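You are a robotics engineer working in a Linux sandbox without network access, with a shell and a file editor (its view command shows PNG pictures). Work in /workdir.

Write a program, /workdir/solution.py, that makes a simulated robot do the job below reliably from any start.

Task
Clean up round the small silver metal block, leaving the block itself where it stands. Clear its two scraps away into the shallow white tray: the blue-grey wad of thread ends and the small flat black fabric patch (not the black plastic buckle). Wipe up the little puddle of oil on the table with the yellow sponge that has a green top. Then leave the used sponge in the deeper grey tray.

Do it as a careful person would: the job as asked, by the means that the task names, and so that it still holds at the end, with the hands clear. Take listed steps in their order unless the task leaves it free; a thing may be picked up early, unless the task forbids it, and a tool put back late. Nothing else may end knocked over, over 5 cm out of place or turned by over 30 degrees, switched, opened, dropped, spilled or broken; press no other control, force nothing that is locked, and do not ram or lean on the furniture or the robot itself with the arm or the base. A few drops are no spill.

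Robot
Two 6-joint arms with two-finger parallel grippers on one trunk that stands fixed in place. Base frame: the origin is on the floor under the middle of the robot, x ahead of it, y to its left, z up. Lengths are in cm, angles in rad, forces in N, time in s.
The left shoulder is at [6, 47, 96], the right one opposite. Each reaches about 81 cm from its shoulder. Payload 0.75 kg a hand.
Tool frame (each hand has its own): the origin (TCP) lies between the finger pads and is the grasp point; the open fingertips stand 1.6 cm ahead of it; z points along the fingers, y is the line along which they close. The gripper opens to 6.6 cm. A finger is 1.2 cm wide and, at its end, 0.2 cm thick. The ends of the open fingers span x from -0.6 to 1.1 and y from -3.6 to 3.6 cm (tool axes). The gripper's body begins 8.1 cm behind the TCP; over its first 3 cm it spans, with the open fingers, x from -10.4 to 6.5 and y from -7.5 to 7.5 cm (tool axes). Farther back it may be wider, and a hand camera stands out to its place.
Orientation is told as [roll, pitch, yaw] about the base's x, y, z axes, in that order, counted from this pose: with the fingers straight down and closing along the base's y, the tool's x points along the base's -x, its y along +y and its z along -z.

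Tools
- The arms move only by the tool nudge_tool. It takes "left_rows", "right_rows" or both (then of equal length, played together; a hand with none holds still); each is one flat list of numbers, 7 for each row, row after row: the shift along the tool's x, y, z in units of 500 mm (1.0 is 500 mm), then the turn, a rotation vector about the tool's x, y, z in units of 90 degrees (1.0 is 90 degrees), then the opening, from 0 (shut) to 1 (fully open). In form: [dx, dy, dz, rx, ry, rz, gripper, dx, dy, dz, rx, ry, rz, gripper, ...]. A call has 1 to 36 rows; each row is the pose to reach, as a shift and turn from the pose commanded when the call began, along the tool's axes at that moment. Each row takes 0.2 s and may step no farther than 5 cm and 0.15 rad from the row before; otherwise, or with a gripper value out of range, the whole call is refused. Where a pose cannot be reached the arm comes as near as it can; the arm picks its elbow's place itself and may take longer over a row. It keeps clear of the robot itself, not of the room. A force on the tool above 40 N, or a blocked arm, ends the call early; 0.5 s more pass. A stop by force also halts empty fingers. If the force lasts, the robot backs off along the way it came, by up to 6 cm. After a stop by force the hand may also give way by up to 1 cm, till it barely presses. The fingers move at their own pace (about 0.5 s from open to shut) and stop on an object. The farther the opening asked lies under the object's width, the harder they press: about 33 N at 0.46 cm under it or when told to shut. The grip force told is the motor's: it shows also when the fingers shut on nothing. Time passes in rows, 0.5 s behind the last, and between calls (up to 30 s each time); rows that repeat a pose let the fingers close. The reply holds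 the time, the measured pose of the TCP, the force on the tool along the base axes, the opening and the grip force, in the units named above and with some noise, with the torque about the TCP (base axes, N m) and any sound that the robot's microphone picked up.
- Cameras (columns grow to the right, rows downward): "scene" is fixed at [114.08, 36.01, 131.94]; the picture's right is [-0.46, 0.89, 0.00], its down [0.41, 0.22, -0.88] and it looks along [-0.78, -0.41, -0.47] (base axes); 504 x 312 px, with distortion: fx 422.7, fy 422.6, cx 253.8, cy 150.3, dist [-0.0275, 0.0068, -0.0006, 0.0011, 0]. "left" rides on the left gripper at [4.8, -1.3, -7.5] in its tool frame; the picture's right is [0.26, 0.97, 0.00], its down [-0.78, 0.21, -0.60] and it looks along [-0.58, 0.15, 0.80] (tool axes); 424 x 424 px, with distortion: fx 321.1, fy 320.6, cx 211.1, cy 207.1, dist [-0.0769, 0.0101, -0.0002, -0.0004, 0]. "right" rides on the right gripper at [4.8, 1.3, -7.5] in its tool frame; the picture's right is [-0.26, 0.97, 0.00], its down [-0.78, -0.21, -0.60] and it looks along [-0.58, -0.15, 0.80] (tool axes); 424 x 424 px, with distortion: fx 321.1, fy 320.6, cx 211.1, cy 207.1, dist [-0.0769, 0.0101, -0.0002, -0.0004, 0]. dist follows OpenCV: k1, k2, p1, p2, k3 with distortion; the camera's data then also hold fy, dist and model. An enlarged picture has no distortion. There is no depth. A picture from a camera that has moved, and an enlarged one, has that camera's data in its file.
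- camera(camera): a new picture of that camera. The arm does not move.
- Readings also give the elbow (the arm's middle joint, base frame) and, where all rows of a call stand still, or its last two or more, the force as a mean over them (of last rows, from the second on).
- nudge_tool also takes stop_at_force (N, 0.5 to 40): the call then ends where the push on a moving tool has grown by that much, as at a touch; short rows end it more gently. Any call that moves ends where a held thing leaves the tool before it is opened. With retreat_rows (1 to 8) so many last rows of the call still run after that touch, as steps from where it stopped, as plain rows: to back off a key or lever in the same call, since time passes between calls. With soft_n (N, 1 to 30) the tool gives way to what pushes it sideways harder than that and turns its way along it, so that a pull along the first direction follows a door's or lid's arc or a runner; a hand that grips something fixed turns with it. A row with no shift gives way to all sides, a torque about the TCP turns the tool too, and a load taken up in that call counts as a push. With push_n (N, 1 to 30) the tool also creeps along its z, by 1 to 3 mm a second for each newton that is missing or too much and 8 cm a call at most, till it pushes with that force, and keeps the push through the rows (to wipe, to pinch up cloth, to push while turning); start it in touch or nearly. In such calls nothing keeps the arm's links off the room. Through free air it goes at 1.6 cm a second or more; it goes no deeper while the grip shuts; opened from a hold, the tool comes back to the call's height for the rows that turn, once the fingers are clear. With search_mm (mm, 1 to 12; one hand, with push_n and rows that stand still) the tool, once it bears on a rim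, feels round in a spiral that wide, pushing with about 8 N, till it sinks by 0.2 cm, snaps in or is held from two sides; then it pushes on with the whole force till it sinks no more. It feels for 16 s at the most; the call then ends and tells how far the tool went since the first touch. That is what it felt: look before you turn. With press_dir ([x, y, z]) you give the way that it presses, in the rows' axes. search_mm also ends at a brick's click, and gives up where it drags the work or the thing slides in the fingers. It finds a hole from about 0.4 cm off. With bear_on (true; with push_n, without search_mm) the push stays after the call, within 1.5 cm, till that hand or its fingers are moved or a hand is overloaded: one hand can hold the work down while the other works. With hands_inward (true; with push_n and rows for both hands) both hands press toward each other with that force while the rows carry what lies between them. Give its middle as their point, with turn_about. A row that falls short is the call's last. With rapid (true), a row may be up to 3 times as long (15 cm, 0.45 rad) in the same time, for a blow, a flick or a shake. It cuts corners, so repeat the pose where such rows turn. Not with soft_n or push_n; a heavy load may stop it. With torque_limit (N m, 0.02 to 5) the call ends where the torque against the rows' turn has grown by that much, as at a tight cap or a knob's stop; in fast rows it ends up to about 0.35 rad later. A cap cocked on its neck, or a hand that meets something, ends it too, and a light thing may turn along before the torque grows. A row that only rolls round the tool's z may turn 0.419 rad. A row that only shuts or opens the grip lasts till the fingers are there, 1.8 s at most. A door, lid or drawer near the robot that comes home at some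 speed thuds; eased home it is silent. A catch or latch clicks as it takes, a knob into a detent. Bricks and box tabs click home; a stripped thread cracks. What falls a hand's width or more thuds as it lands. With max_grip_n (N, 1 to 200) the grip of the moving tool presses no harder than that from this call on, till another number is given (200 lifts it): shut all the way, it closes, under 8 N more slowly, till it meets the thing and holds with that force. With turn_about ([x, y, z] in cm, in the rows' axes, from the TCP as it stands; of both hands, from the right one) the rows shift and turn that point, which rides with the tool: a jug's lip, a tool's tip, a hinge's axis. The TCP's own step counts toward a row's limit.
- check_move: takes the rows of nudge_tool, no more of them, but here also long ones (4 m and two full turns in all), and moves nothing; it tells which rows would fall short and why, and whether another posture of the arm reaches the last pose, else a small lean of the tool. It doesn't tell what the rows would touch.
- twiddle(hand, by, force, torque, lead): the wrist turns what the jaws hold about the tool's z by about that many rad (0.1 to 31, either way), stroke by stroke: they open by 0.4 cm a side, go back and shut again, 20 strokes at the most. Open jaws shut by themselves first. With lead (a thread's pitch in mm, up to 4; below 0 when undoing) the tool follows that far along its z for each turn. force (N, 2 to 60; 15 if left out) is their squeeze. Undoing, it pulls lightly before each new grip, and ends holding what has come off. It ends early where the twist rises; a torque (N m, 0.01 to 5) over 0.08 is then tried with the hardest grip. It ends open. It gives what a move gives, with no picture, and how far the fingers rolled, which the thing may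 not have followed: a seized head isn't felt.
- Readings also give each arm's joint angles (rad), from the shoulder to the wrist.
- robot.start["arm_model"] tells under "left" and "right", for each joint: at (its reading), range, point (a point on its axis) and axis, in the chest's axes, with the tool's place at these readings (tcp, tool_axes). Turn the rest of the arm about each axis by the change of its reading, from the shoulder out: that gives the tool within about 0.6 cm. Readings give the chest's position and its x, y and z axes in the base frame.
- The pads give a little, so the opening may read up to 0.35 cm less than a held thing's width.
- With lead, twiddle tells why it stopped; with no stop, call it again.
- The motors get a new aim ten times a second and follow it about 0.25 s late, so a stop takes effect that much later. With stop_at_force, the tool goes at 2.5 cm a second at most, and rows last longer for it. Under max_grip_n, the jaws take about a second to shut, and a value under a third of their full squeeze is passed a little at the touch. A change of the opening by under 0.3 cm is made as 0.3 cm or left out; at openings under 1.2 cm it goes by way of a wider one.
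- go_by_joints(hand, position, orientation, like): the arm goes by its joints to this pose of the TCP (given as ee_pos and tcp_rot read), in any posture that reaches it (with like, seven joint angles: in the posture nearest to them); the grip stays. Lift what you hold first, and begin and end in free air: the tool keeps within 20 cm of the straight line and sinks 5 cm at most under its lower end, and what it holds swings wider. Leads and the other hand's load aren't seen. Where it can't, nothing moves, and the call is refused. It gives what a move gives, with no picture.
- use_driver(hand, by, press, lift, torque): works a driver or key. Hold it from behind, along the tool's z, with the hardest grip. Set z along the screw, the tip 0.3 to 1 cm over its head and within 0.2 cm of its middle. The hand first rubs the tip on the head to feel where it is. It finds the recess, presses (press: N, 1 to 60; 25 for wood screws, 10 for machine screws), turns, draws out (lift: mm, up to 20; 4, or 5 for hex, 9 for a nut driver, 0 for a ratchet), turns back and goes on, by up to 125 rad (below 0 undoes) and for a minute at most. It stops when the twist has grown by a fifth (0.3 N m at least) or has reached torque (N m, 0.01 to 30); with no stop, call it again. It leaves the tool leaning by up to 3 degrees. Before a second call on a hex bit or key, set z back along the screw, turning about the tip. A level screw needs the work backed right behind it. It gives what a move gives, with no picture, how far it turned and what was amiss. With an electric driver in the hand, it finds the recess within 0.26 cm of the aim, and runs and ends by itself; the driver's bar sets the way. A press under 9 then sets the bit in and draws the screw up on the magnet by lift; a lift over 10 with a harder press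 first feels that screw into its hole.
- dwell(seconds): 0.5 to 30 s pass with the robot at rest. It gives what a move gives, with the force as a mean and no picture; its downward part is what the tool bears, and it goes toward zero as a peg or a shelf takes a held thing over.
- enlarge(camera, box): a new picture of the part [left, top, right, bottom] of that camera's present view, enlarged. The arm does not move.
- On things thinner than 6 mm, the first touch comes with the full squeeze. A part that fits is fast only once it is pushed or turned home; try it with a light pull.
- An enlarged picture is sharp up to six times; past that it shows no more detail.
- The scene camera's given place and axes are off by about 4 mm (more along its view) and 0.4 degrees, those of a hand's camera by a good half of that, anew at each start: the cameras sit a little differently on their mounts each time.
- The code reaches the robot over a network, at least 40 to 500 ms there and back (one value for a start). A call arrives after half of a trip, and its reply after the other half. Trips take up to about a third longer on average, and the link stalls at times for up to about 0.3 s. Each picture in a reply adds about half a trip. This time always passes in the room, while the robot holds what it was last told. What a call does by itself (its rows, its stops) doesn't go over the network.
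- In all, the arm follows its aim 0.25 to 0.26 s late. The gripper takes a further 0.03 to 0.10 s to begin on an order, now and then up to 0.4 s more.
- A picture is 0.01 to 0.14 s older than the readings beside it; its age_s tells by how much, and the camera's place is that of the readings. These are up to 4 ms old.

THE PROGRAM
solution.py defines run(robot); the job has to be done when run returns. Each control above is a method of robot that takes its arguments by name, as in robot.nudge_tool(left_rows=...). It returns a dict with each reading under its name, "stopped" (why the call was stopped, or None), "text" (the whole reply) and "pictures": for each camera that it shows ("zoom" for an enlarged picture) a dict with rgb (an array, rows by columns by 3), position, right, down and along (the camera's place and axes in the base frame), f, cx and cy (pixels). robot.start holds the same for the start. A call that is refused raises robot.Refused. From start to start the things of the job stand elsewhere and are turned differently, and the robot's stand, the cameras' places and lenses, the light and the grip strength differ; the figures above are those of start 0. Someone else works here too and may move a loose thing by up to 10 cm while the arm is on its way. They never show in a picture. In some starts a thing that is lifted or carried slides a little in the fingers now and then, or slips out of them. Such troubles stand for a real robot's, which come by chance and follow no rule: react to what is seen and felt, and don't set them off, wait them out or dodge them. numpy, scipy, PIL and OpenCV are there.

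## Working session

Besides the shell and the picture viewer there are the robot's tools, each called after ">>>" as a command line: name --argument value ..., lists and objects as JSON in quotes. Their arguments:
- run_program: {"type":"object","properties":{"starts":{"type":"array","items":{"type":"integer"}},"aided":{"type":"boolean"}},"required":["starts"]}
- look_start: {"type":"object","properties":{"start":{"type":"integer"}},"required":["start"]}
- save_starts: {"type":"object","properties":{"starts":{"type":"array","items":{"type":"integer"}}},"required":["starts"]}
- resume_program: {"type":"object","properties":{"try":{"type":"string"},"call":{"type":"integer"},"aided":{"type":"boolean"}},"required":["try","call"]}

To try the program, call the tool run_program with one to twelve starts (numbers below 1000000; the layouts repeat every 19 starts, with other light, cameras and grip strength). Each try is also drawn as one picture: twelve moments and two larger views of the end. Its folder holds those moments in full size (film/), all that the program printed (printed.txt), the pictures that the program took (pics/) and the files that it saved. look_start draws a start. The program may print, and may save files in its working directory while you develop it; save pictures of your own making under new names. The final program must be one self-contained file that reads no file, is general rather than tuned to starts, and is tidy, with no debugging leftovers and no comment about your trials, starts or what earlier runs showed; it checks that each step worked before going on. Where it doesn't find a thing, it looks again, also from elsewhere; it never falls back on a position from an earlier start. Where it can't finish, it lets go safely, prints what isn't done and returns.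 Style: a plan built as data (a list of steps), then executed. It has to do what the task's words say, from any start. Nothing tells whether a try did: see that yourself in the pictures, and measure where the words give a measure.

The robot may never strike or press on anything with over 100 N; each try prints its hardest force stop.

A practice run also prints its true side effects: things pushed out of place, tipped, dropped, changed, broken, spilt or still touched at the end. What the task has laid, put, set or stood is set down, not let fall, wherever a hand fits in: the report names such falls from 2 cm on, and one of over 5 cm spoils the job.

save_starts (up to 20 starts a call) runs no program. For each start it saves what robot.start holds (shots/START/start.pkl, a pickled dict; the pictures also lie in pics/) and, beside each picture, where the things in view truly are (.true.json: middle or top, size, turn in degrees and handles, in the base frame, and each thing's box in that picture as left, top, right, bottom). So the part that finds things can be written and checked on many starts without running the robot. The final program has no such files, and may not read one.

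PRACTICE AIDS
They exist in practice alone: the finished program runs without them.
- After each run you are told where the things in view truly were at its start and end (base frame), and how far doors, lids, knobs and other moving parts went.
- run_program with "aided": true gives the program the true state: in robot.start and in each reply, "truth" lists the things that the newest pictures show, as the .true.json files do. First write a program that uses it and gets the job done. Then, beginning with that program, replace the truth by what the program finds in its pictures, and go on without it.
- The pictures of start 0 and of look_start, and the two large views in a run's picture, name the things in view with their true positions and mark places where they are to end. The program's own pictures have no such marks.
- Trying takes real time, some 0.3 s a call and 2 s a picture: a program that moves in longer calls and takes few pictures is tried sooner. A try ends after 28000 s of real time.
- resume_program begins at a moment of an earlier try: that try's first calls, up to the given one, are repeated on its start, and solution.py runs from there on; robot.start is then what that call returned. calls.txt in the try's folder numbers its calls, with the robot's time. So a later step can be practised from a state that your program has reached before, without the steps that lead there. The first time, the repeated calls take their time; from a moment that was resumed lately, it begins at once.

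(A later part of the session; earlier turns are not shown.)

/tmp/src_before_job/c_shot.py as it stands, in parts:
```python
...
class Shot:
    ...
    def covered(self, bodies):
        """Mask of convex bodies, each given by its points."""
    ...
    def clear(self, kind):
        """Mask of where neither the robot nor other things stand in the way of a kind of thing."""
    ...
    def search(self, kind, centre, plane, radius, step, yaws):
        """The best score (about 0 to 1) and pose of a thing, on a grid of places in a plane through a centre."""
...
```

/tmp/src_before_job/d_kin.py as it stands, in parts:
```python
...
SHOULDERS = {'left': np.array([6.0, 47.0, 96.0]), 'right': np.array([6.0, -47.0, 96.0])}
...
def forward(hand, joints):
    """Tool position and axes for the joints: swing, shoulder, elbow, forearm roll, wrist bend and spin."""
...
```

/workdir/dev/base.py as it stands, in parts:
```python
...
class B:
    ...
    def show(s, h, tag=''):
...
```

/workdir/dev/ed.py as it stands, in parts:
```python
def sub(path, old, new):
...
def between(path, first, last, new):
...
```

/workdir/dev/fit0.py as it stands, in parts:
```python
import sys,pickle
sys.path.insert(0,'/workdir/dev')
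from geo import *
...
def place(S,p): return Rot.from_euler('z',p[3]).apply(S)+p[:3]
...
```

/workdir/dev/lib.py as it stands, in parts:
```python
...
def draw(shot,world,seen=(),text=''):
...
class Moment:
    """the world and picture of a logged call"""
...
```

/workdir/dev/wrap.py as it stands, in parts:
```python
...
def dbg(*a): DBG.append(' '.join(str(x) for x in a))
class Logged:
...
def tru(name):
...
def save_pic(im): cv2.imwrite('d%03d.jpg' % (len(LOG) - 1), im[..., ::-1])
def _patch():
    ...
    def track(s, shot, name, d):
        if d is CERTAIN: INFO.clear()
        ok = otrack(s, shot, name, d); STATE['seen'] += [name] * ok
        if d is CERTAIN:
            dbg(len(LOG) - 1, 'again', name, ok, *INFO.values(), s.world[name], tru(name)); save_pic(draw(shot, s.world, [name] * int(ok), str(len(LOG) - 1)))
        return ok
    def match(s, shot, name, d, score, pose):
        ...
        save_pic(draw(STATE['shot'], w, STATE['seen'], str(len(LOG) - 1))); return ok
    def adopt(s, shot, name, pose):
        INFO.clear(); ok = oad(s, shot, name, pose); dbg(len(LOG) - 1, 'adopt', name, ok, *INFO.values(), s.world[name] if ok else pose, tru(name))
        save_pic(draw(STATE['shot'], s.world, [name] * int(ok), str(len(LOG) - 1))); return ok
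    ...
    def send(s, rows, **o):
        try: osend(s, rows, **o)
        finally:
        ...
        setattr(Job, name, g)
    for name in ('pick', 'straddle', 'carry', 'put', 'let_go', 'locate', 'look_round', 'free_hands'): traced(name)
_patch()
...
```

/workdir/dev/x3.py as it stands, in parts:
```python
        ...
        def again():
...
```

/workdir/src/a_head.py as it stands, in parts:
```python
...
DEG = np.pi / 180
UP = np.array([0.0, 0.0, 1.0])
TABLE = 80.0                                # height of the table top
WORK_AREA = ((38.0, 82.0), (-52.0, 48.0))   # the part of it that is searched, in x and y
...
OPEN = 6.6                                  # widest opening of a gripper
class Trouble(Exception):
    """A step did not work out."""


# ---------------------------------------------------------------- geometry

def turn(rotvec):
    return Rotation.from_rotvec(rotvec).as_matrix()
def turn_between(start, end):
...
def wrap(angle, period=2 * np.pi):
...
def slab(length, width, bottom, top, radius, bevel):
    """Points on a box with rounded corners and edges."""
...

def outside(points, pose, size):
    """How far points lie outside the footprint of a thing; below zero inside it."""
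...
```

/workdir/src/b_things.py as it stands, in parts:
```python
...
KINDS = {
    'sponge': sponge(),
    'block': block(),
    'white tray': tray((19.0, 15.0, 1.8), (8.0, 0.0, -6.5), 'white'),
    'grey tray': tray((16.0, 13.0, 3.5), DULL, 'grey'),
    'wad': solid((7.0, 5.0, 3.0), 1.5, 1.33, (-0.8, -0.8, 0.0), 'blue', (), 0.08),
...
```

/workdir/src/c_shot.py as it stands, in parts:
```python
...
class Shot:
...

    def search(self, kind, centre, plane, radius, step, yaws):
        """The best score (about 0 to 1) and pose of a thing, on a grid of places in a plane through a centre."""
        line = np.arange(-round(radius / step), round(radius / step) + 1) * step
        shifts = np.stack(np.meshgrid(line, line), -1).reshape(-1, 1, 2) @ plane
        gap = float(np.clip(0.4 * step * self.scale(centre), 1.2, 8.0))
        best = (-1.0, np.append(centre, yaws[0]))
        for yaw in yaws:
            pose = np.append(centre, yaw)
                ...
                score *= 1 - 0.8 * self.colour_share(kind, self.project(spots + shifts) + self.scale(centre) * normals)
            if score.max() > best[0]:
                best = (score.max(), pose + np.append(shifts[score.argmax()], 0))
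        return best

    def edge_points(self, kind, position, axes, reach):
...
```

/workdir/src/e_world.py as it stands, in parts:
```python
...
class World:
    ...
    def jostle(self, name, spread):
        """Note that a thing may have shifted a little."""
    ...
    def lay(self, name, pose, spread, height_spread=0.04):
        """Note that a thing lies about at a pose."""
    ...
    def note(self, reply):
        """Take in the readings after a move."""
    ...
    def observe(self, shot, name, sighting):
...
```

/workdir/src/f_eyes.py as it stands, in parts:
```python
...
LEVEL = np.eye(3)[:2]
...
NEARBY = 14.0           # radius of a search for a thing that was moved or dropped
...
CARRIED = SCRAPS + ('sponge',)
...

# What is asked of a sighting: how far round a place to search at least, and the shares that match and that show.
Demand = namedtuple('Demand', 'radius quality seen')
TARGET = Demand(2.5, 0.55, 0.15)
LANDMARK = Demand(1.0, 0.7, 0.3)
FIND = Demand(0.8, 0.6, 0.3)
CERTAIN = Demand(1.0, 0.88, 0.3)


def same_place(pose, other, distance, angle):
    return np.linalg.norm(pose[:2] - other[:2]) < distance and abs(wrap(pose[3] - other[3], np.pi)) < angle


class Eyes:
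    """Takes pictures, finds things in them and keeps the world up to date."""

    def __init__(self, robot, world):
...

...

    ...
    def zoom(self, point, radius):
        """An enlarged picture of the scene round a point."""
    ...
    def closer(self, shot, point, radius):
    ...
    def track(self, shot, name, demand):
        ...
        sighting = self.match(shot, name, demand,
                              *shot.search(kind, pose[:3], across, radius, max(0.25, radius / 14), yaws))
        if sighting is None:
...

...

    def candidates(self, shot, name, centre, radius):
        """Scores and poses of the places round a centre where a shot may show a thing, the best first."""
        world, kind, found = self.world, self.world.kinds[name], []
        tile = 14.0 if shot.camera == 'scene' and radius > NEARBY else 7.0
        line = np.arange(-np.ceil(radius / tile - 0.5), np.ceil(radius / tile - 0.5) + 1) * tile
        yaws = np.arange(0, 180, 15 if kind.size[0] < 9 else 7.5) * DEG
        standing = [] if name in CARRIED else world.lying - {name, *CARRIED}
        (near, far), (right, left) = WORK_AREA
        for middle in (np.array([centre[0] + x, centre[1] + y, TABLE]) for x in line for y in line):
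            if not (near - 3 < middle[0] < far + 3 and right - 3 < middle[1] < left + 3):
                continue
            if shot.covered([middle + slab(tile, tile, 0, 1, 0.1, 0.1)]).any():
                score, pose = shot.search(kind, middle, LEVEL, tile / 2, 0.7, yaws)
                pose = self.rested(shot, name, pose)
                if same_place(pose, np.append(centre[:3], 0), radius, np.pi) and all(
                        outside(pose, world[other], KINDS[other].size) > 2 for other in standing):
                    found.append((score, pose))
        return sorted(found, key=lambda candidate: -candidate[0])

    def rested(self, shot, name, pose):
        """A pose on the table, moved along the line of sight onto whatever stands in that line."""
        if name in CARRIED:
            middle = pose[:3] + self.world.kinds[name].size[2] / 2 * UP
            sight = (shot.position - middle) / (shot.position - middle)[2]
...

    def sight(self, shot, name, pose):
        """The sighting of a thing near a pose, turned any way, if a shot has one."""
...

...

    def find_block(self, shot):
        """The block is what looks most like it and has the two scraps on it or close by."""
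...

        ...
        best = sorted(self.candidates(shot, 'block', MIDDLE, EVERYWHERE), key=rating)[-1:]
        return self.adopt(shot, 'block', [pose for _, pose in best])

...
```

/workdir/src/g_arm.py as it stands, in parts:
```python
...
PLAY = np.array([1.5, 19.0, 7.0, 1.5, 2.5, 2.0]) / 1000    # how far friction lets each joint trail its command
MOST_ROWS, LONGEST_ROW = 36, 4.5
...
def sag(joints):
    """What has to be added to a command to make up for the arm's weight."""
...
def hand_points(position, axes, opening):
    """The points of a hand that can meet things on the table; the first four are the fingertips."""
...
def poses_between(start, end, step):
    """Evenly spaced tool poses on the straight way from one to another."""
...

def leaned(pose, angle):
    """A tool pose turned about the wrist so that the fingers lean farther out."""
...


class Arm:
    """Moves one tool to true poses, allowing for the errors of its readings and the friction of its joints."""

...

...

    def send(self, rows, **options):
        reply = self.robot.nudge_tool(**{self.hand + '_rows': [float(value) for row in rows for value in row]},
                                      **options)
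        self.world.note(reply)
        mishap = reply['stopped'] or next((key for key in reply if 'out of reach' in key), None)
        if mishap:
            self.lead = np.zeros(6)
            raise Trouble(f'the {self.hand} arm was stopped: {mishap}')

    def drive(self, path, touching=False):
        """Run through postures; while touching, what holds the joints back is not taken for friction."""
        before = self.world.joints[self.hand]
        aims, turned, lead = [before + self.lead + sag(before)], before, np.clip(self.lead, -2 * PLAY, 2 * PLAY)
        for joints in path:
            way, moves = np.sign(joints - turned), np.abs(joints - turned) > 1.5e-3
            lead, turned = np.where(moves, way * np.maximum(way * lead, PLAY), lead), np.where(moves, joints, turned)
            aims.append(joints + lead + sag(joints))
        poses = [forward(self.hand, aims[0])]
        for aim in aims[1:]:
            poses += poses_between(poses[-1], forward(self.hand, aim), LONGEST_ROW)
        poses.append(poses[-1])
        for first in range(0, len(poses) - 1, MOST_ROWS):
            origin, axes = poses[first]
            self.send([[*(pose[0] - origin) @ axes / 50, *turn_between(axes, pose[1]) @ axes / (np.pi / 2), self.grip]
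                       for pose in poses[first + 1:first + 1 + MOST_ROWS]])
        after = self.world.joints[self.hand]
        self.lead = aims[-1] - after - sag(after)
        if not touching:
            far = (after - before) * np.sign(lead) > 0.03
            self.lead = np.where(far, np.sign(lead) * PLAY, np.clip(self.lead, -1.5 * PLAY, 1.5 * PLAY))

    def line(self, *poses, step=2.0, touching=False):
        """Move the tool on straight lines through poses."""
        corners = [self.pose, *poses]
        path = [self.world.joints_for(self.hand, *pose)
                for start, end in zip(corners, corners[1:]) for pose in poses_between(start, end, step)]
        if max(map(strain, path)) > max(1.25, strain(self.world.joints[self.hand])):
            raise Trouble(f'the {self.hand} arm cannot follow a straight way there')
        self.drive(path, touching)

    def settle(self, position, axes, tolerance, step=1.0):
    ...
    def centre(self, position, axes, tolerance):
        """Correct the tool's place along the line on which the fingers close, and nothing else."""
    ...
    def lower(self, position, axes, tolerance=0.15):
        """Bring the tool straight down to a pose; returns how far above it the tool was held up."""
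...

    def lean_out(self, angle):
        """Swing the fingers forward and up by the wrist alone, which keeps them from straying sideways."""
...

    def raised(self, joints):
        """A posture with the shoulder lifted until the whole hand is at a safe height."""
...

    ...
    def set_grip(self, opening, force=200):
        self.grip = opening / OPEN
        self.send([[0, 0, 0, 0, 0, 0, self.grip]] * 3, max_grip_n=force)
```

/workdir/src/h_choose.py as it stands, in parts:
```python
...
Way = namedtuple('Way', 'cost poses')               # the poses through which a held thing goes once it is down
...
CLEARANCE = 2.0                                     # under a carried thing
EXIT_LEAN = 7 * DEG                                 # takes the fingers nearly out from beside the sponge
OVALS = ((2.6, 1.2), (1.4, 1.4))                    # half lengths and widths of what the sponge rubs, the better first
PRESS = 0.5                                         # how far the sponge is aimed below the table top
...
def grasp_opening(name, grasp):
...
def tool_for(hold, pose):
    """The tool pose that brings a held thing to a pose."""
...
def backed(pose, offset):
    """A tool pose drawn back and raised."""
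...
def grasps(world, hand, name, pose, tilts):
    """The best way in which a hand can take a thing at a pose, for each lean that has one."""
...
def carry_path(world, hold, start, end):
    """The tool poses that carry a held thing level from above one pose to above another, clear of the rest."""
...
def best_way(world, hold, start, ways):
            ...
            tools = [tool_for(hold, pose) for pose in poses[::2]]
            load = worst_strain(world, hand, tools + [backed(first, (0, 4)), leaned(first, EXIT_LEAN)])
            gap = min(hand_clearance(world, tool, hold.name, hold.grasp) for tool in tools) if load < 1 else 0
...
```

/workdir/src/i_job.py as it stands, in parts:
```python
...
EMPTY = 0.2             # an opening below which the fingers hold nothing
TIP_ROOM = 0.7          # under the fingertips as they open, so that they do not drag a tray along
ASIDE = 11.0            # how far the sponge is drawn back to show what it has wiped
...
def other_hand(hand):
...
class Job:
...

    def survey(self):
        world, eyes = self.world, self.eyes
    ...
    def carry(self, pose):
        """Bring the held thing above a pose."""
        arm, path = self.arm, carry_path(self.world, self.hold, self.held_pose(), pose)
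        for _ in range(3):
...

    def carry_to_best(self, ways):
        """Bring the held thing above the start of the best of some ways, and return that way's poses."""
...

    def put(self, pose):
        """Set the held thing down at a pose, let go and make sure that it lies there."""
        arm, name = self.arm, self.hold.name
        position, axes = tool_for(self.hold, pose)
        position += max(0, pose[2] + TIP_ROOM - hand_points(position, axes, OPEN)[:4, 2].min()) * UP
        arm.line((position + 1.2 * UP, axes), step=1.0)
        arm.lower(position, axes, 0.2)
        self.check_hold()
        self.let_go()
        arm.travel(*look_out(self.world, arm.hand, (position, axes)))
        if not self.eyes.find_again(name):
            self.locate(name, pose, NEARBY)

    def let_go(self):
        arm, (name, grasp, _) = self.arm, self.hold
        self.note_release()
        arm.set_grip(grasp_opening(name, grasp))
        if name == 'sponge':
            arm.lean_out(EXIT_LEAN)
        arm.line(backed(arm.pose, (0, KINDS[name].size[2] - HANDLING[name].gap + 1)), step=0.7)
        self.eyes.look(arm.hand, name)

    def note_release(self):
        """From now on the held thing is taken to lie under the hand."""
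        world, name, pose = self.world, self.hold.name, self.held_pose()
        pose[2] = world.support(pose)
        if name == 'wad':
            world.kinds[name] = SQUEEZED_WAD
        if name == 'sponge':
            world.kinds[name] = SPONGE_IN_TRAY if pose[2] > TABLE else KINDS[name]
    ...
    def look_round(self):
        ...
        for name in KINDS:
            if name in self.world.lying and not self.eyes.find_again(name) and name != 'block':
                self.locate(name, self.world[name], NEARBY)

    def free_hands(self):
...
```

View /tmp/s.png

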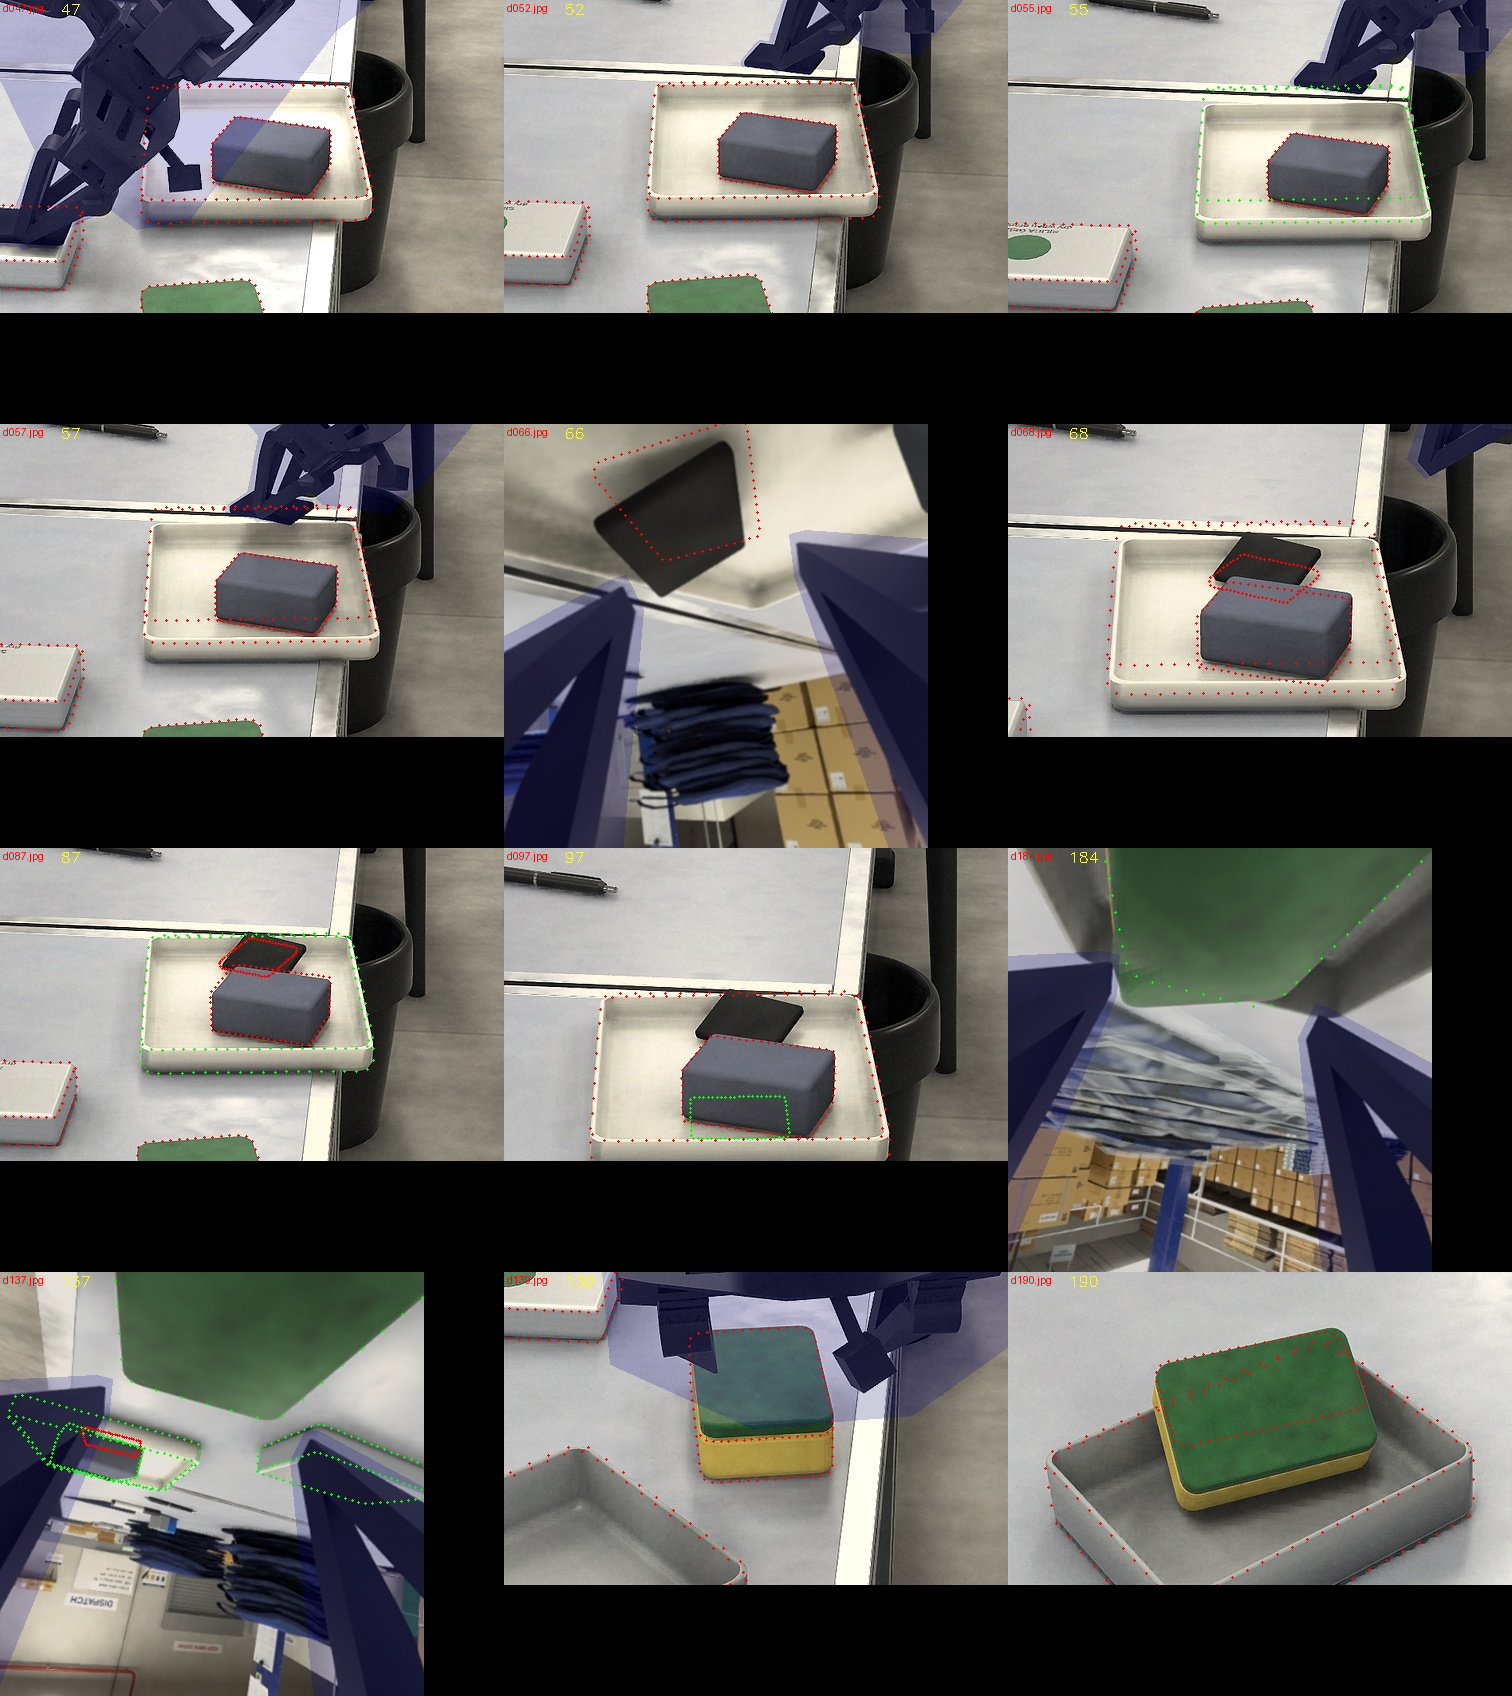

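```bash
cd /workdir && cp -r src /tmp/src_010 && cat > /tmp/e4.py <<'E'
import sys; sys.path.insert(0,'/workdir/dev')
from ed import *
# search: several maxima
sub('src/c_shot.py', '''    def search(self, kind, centre, plane, radius, step, yaws):
        """The best score (about 0 to 1) and pose of a thing, on a grid of places in a plane through a centre."""
''', '''    def search(self, kind, centre, plane, radius, step, yaws):
        """Scores (about 0 to 1) and poses of a thing on a grid in a plane through a centre: the best few that differ."""
''')
sub('src/c_shot.py', "        best = (-1.0, np.append(centre, yaws[0]))\n", "        found = [(0.0, np.append(centre, yaws[0]))]\n")
sub('src/c_shot.py', '''            if score.max() > best[0]:
                best = (score.max(), pose + np.append(shifts[score.argmax()], 0))
        return best
''', '''            found += [(score[k], pose + np.append(shifts[k], 0)) for k in np.argsort(-score)[:12]]
        best = []
        for score, pose in sorted(found, key=lambda place: -place[0])[:60]:
            if not any(same_place(pose, other, 1.2, 15 * DEG) for _, other in best):
                best.append((score, pose))
        return best[:4]
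''')
between('src/f_eyes.py', "def same_place(", "class Eyes", "")
sub('src/a_head.py', "def outside(points", '''def same_place(pose, other, distance, angle):
    return np.linalg.norm(pose[:2] - other[:2]) < distance and abs(wrap(pose[3] - other[3], np.pi)) < angle


def outside(points''')
between('src/f_eyes.py', "# What is asked of a sighting", "\n\nclass Eyes", '''# What is asked of a sighting: how far round a place to search at least, and the shares that match and that show.
Demand = namedtuple('Demand', 'radius quality seen')
TARGET = Demand(2.5, 0.55, 0.15)
LANDMARK = Demand(1.0, 0.7, 0.3)
FIND = Demand(0.8, 0.68, 0.3)
CERTAIN = 0.92          # a share of matching edges that no rival sighting is likely to beat
''')
sub('src/f_eyes.py', "*shot.search(kind, pose[:3], across, radius, max(0.25, radius / 14), yaws))", "*shot.search(kind, pose[:3], across, radius, max(0.25, radius / 14), yaws)[0])")
between('src/f_eyes.py', "    def candidates(", "    def rested(", '''    def candidates(self, shot, name, centre, radius):
        """Scores and poses of the places round a centre where a shot may show a thing, the best first."""
        kind, found = self.world.kinds[name], []
        tile = 14.0 if shot.camera == 'scene' and radius > NEARBY else 7.0
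        line = np.arange(-np.ceil(radius / tile - 0.5), np.ceil(radius / tile - 0.5) + 1) * tile
        yaws = np.arange(0, 180, 15 if kind.size[0] < 9 else 7.5) * DEG
        (near, far), (right, left) = WORK_AREA
        for middle in (np.array([centre[0] + x, centre[1] + y, TABLE]) for x in line for y in line):
            if not (near - 3 < middle[0] < far + 3 and right - 3 < middle[1] < left + 3):
                continue
            if shot.covered([middle + slab(tile, tile, 0, 1, 0.1, 0.1)]).any():
                score, pose = shot.search(kind, middle, LEVEL, tile / 2, 0.7, yaws)[0]
                pose = self.rested(shot, name, pose)
                if np.linalg.norm(pose[:2] - centre[:2]) < radius and self.is_free(name, pose):
                    found.append((score, pose))
        return sorted(found, key=lambda candidate: -candidate[0])

    def is_free(self, name, pose):
        """Whether a thing could lie at a pose, as far as the others of its sort go."""
        return all(outside(pose, self.world[other], KINDS[other].size) > 1
                   for other in self.world.lying - {name} if (other in CARRIED) == (name in CARRIED))

''')
between('src/f_eyes.py', "    def sight(", "    def find_block(", '''    def sighting_at(self, shot, name, pose):
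        yaws = pose[3] + np.arange(-4, 5, 2) * DEG
        found = shot.search(self.world.kinds[name], pose[:3], LEVEL, FIND.radius, 0.2, yaws)
        return shot, self.match(shot, name, FIND, *found[0])

    def sightings_near(self, shot, name, candidates):
        """Close shots of the best of some candidates, each with a sighting of the thing, turned any way, or None."""
        for pose in [pose for score, pose in candidates[:3] if score > 0.3]:
            close = self.closer(shot, pose, 8 + KINDS[name].size[0] / 2)
            found = close.search(self.world.kinds[name], pose[:3], LEVEL, 3.0, 0.4, np.arange(0, 180, 4) * DEG)
            yield from (self.sighting_at(close, name, pose) for score, pose in found
                        if score > 0.6 * found[0][0] and self.is_free(name, pose))

    def adopt(self, name, sightings):
        """Take the best of some sightings for a thing's place, if there is any; an earlier one has the edge."""
        world, best = self.world, None
        for shot, sighting in sightings:
            if sighting and (best is None or sighting.quality > best[2].quality + 0.04):
                best = shot, name, sighting
                if sighting.quality > CERTAIN:
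                    break
        if best is None:
            return False
        if name in world.lying and same_place(best[2].pose, world[name], 1.2, 6 * DEG) and world.observe(*best):
            return True
        world.lay(name, best[2].pose, 4.0)
        return world.observe(*best)

    def find(self, shot, name, centre, radius):
        """Whether a shot shows a thing anywhere round a centre."""
        return self.adopt(name, self.sightings_near(shot, name, self.candidates(shot, name, centre, radius)))

    def find_again(self, name):
        """Whether the scene shows a thing in its place or near it."""
        def sightings():
            yield self.sighting_at(self.zoom(pose, 8 + half), name, pose)
            wide = self.zoom(pose, NEARBY + half)
            yield from self.sightings_near(wide, name, self.candidates(wide, name, pose, NEARBY))

        pose, half = self.world[name], KINDS[name].size[0] / 2
        self.world.jostle(name, 0.2)
        return self.adopt(name, sightings())

''')
sub('src/f_eyes.py', "        return self.adopt(shot, 'block', [pose for _, pose in best])", "        return self.adopt('block', self.sightings_near(shot, 'block', best))")
# arm
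between('src/g_arm.py', "    def send(self", "    def line(self", '''    def send(self, rows, **options):
        reply = self.robot.nudge_tool(**{self.hand + '_rows': [float(value) for row in rows for value in row]},
                                      **options)
        self.world.note(reply)
        mishap = reply['stopped'] or next((key for key in reply if 'out of reach' in key), None)
        if mishap:
            self.lead = np.zeros(6)
            raise (Overload if 'force' in mishap else Trouble)(f'the {self.hand} arm was stopped: {mishap}')
        return reply

    def drive(self, path, touching=False):
        """Run through postures.  Friction alone can look like an overload, so in free air the arm tries again."""
        for _ in range(2):
            try:
                return self.follow(path, touching)
            except Overload:
                if touching:
                    return None
                path = path[np.argmin(np.linalg.norm(path - self.world.joints[self.hand], axis=1)):]
        return self.follow(path, touching)

    def follow(self, path, touching):
        """Send the rows for some postures; while touching, what holds the joints back is not taken for friction."""
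        before = self.world.joints[self.hand]
        aims, turned, lead = [before + self.lead + sag(before)], before, np.clip(self.lead, -2 * PLAY, 2 * PLAY)
        for joints in path:
            way, moves = np.sign(joints - turned), np.abs(joints - turned) > 1.5e-3
            lead, turned = np.where(moves, way * np.maximum(way * lead, PLAY), lead), np.where(moves, joints, turned)
            aims.append(joints + lead + sag(joints))
        poses = [forward(self.hand, aims[0])]
        for aim in aims[1:]:
            poses += poses_between(poses[-1], forward(self.hand, aim), LONGEST_ROW)
        poses.append(poses[-1])
        for first in range(0, len(poses) - 1, MOST_ROWS):
            origin, axes = poses[first]
            self.send([[*(pose[0] - origin) @ axes / 50, *turn_between(axes, pose[1]) @ axes / (np.pi / 2), self.grip]
                       for pose in poses[first + 1:first + 1 + MOST_ROWS]])
        after = self.world.joints[self.hand]
        self.lead = aims[-1] - after - sag(after)
        if not touching:
            far = (after - before) * np.sign(lead) > 0.03
            self.lead = np.where(far, np.sign(lead) * PLAY, np.clip(self.lead, -1.5 * PLAY, 1.5 * PLAY))

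''')
between('src/g_arm.py', "    def lean_out(", "    def raised(", '''    def rise(self, position, axes, tolerance=0.3):
        """Bring the tool straight up to a pose."""
        for _ in range(3):
            if self.pose[0][2] < position[2] - tolerance:
                self.line((position, axes), step=0.7)

''')
between('src/g_arm.py', "def leaned(", "class Arm", "")
sub('src/g_arm.py', '''        self.grip = opening / OPEN
        self.send([[0, 0, 0, 0, 0, 0, self.grip]] * 3, max_grip_n=force)
''', '''        """Move the fingers; returns the force with which they then press."""
        self.grip = opening / OPEN
        return self.send([[0, 0, 0, 0, 0, 0, self.grip]] * 3, max_grip_n=force)[self.hand + '_gripper_force']
''')
sub('src/a_head.py', '''    """A step did not work out."""
''', '''    """A step did not work out."""


class Overload(Trouble):
    """A move ended at the force limit."""
''')
sub('src/h_choose.py', "tools + [backed(first, (0, 4)), leaned(first, EXIT_LEAN)])", "tools + [backed(first, (0, 4))])")
sub('src/h_choose.py', "EXIT_LEAN = 7 * DEG                                 # takes the fingers nearly out from beside the sponge\n", "")
between('src/i_job.py', "        arm, path = self.arm, carry_path(", "    def carry_to_best", '''        path = carry_path(self.world, self.hold, self.held_pose(), pose)
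        self.arm.rise(*path[0])
        self.check_hold()
        self.arm.line(path[-1])
        self.check_hold()

''')
between('src/i_job.py', "    def put(self, pose):", "    def note_release", '''    def put(self, pose):
        """Set the held thing down at a pose, let go and make sure that it lies there."""
        arm, (name, grasp, _) = self.arm, self.hold
        position, axes = tool_for(self.hold, pose)
        tips = hand_points(position, axes, OPEN)[:4, 2].min() - pose[2]
        position += max(0, TIP_ROOM - tips) * UP
        arm.line((position + 1.2 * UP, axes), step=1.0)
        arm.lower(position, axes, 0.2)
        self.check_hold()
        if name == 'sponge':
            self.work_loose(arm)
        self.note_release()
        arm.set_grip(grasp_opening(name, grasp))
        arm.rise(position + (KINDS[name].size[2] + 1.5 - tips) * UP, axes)
        self.park(arm.hand)
        self.locate_again(name)

    @staticmethod
    def work_loose(arm):
        """The sponge jams in open fingers that slide along it, so it is let slip out of them a little at a time."""
        position, axes = arm.pose
        for height in np.arange(1, 6) * 0.8:
            arm.rise(position + height * UP, axes)
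            arm.set_grip(OPEN)
            if arm.set_grip(KINDS['sponge'].size[1] - 1.1) < FELT:
                return
        raise Trouble('the sponge does not come out of the fingers')

''')
sub('src/i_job.py', "    def survey(self):", '''    def locate_again(self, name):
        if not self.eyes.find_again(name):
            self.locate(name, self.world[name], NEARBY)

    def survey(self):''')
sub('src/i_job.py', """            if name in self.world.lying and not self.eyes.find_again(name) and name != 'block':
                self.locate(name, self.world[name], NEARBY)
""", """            if name == 'block' and name in self.world.lying:
                self.eyes.find_again(name)
            elif name in self.world.lying:
                self.locate_again(name)
""")
sub('src/i_job.py', "TIP_ROOM = ", "FELT = 1.2              # a grip force above which the fingers have met something\nTIP_ROOM = ")
# wrapper
sub('dev/wrap.py', """        if d is CERTAIN: INFO.clear()
        ok = otrack(s, shot, name, d); STATE['seen'] += [name] * ok
        if d is CERTAIN:
            dbg(len(LOG) - 1, 'again', name, ok, *INFO.values(), s.world[name], tru(name)); save_pic(draw(shot, s.world, [name] * int(ok), str(len(LOG) - 1)))
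        return ok""", """        ok = otrack(s, shot, name, d); STATE['seen'] += [name] * ok
        return ok""")
sub('dev/wrap.py', "def adopt(s, shot, name, pose):\n        INFO.clear(); ok = oad(s, shot, name, pose);", "def adopt(s, name, ss):\n        INFO.clear(); ok = oad(s, name, ss);")
sub('dev/wrap.py', "s.world[name] if ok else pose, tru(name))", "s.world[name] if ok else '', tru(name))")
sub('dev/wrap.py', "try: osend(s, rows, **o)", "try: return osend(s, rows, **o)")
sub('dev/wrap.py', "('pick', 'straddle', 'carry', 'put', 'let_go', 'locate',", "('pick', 'straddle', 'carry', 'put', 'locate',")
E
python3 /tmp/e4.py && cat > dev/ex_sponge.py <<'E'


def exercise(job):
    w = job.world
    job.puddle = job.find_puddle()
    rng = np.random.default_rng(1)
    for k in range(8):
        try:
            hand = 'left' if k % 2 else 'right'
            tilt = int(rng.choice([25, 30, 35, 40, 45, 50]))
            ways = [Way(c + rng.random(), p) for c, p in table_ways(w, 'sponge', other_hand(hand), [35, 45], job.puddle)]
            gs = [g for g in grasps(w, hand, 'sponge', w['sponge'], [tilt]) if journey_cost(w, first_hold(w, 'sponge', g), w['sponge'], [ways]) < 99]
            job.pick('sponge', gs[0] if gs else best_grasp(w, SHOULDERS, 'sponge', [ways]))
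            job.put(job.carry_to_best(ways)[0])
        except Trouble as t:
            print(k, t); job.free_hands(); job.look_round()
    job.store('sponge')
PLAN = [PLAN[0], ('x', exercise, ())]
ATTEMPTS = 1
E
dev/build.sh dev/wrap.py dev/ex_sponge.py; cat > dev/t22.py <<'E'
from lib import *
for run,call,name in (('009',28,'white tray'),('009',138,'grey tray'),('010_start11',52,'white tray'),('010_start11',55,'white tray'),('010_start11',57,'white tray'),('010_start11',97,'patch')):
    m=Moment(run,call); w=m.world; sh=m.shot; k=w.kinds[name]; p=w[name]; print(run,call,name,p)
    m.eyes.closer=lambda s,*a:s
    t=time.time()
    for s,f in [m.eyes.sighting_at(sh,name,p)]+list(m.eyes.sightings_near(sh,name,[(1,p+[1,.5,0,0])])):
        print('   ',f and (f.pose,round(f.quality,2),round(f.seen,2)))
    print(time.time()-t)
E
python3 dev/t22.py
```

```text
1570 solution.py
009 28 white tray [ 61.11 -32.21  80.     0.14]
    (array([ 61.11, -32.21,  80.  ,   0.14]), np.float64(0.99), 0.58)
    (array([ 61.11, -32.11,  80.  ,   0.14]), np.float64(0.99), 0.58)
    (array([ 62.11, -32.11,  80.  ,   0.14]), np.float64(0.84), 0.62)
    (array([ 60.51, -32.31,  80.  ,   0.14]), np.float64(0.99), 0.59)
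0.26073217391967773
009 138 grey tray [50.6  23.1  80.01  1.26]
    (array([50.6 , 23.1 , 80.01,  1.26]), np.float64(1.0), 0.91)
    (array([50.6 , 23.2 , 80.01,  1.26]), np.float64(1.0), 0.91)
0.23163414001464844
010_start11 52 white tray [ 46.23 -24.63  80.     1.69]
    (array([ 46.23, -24.63,  80.  ,   1.69]), np.float64(0.88), 0.71)
    (array([ 46.23, -24.73,  80.  ,   1.68]), np.float64(0.88), 0.71)
    None
    None
    None
0.27880096435546875
010_start11 55 white tray [ 46.23 -24.63  80.     1.69]
    (array([ 46.23, -24.63,  80.  ,   1.69]), np.float64(0.88), 0.74)
    None
    None
    (array([ 46.23, -24.73,  80.  ,   1.68]), np.float64(0.88), 0.74)
    None
0.283480167388916
010_start11 57 white tray [ 46.58 -27.6   79.99   1.69]
    (array([ 46.58, -28.  ,  79.99,   1.69]), np.float64(0.73), 0.65)
    (array([ 46.18, -24.7 ,  79.99,   1.68]), np.float64(0.89), 0.61)
    (array([ 46.58, -27.9 ,  79.99,   1.68]), np.float64(0.73), 0.65)
    (array([ 44.98, -24.9 ,  79.99,   1.68]), np.float64(0.81), 0.49)
    None
0.2873992919921875
010_start11 97 patch [ 46.51 -33.72  80.3    1.19]
    None
    None
    None
    None
    (array([ 46.11, -35.02,  80.3 ,   2.62]), np.float64(0.68), 0.73)
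0.16982388496398926
```

>>> run_program --starts '[0,11]' --aided true

```text
start 0: the program ran to its end; ended at 270 s after 185 calls; force stops 0; side effects: sponge is still touched; picture: runs/011_start0/film.png
truly, at the start (base frame, cm): wad of thread ends middle [64.8, -9.0, 83.7], turned 0.0 degrees; drip tray top [56.6, -31.6, 80.3], turned 99.0 degrees; hook patch middle [58.5, -9.0, 82.5], turned 0.0 degrees; sponge middle [44.1, -2.9, 81.6]; empty grey tray top [47.0, 24.8, 80.3], turned -74.0 degrees; empty grey tray middle [47.0, 24.8, 81.7], turned -74.0 degrees; drip tray middle [56.6, -31.6, 80.9], turned 99.0 degrees; silica gel cassette middle [62.0, -9.0, 81.1], turned 0.0 degrees
truly, at the end (base frame, cm): wad of thread ends middle [64.8, -9.0, 83.7], turned 0.0 degrees; drip tray top [56.6, -31.6, 80.3], turned 99.0 degrees; hook patch middle [58.5, -9.0, 82.5], turned 0.0 degrees; sponge middle [48.8, 2.8, 82.3]; empty grey tray top [47.0, 24.8, 80.3], turned -74.0 degrees; silica gel cassette middle [62.0, -9.0, 81.1], turned 0.0 degrees; empty grey tray middle [47.0, 24.8, 81.7], turned -74.0 degrees; buckle middle [76.0, 12.0, 80.5], turned 0.0 degrees; drip tray middle [56.6, -31.6, 80.9], turned 99.0 degrees
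truly, parts that move: first tote near latch turns from 0 (shut) to 75 (open) degrees: -0 at the start, -0 to -0 on the way, -0 at the end
2 the right arm was stopped: stopped in row 2 (right hand): the held thing left the tool; the commanded pose is now the measured one
4 the right arm cannot follow a straight way there
Trying to x: the right arm cannot follow a straight way there.
~~^^^^^^^^^^^^^^^^^^^^^^^^^^^^
  File "solution.py", line 1538, in g
    try: out = f(s, *a)
               ~^^^^^^^
  File "solution.py", line 1318, in carry
    self.arm.rise(*path[0])
    ~~~~~~~~~~~~~^^^^^^^^^^
  File "solution.py", line 916, in rise
    self.line((position, axes), step=0.7)
    ~~~~~~~~~^^^^^^^^^^^^^^^^^^^^^^^^^^^^
  File "solution.py", line 1529, in line
    def line(s, *p, **k): s.goal = p[-1]; return oline(s, *p, **k)
                                                 ~~~~~^^^^^^^^^^^^
  File "solution.py", line 883, in line
    raise Trouble(f'the {self.hand} arm cannot follow a straight way there')
<run_path>.Trouble: the right arm cannot follow a straight way there

start 11: the program ran to its end; ended at 467 s after 307 calls; force stops 0; side effects: none; picture: runs/011_start11/film.png
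truly, at the start (base frame, cm): wad of thread ends middle [64.8, -9.0, 83.7], turned 0.0 degrees; drip tray top [46.3, -25.0, 80.3], turned -83.0 degrees; hook patch middle [58.5, -9.0, 82.5], turned 0.0 degrees; sponge middle [46.3, 2.5, 81.6]; empty grey tray top [54.8, 19.7, 80.3], turned 136.0 degrees; drip tray middle [46.3, -25.0, 80.9], turned -83.0 degrees; empty grey tray middle [54.8, 19.7, 81.7], turned 136.0 degrees; silica gel cassette middle [62.0, -9.0, 81.1], turned 0.0 degrees
truly, at the end (base frame, cm): wad of thread ends middle [64.8, -9.0, 83.7], turned 0.0 degrees; drip tray top [46.3, -25.0, 80.3], turned -83.0 degrees; hook patch middle [58.5, -9.0, 82.5], turned 0.0 degrees; sponge middle [55.1, 19.9, 82.0]; empty grey tray top [54.8, 19.7, 80.3], turned 136.0 degrees; drip tray middle [46.3, -25.0, 80.9], turned -83.0 degrees; empty grey tray middle [54.8, 19.7, 81.7], turned 136.0 degrees
truly, parts that move: first tote near latch turns from 0 (shut) to 75 (open) degrees: -0 at the start, -0 to -0 on the way, -0 at the end
The job is done.
```

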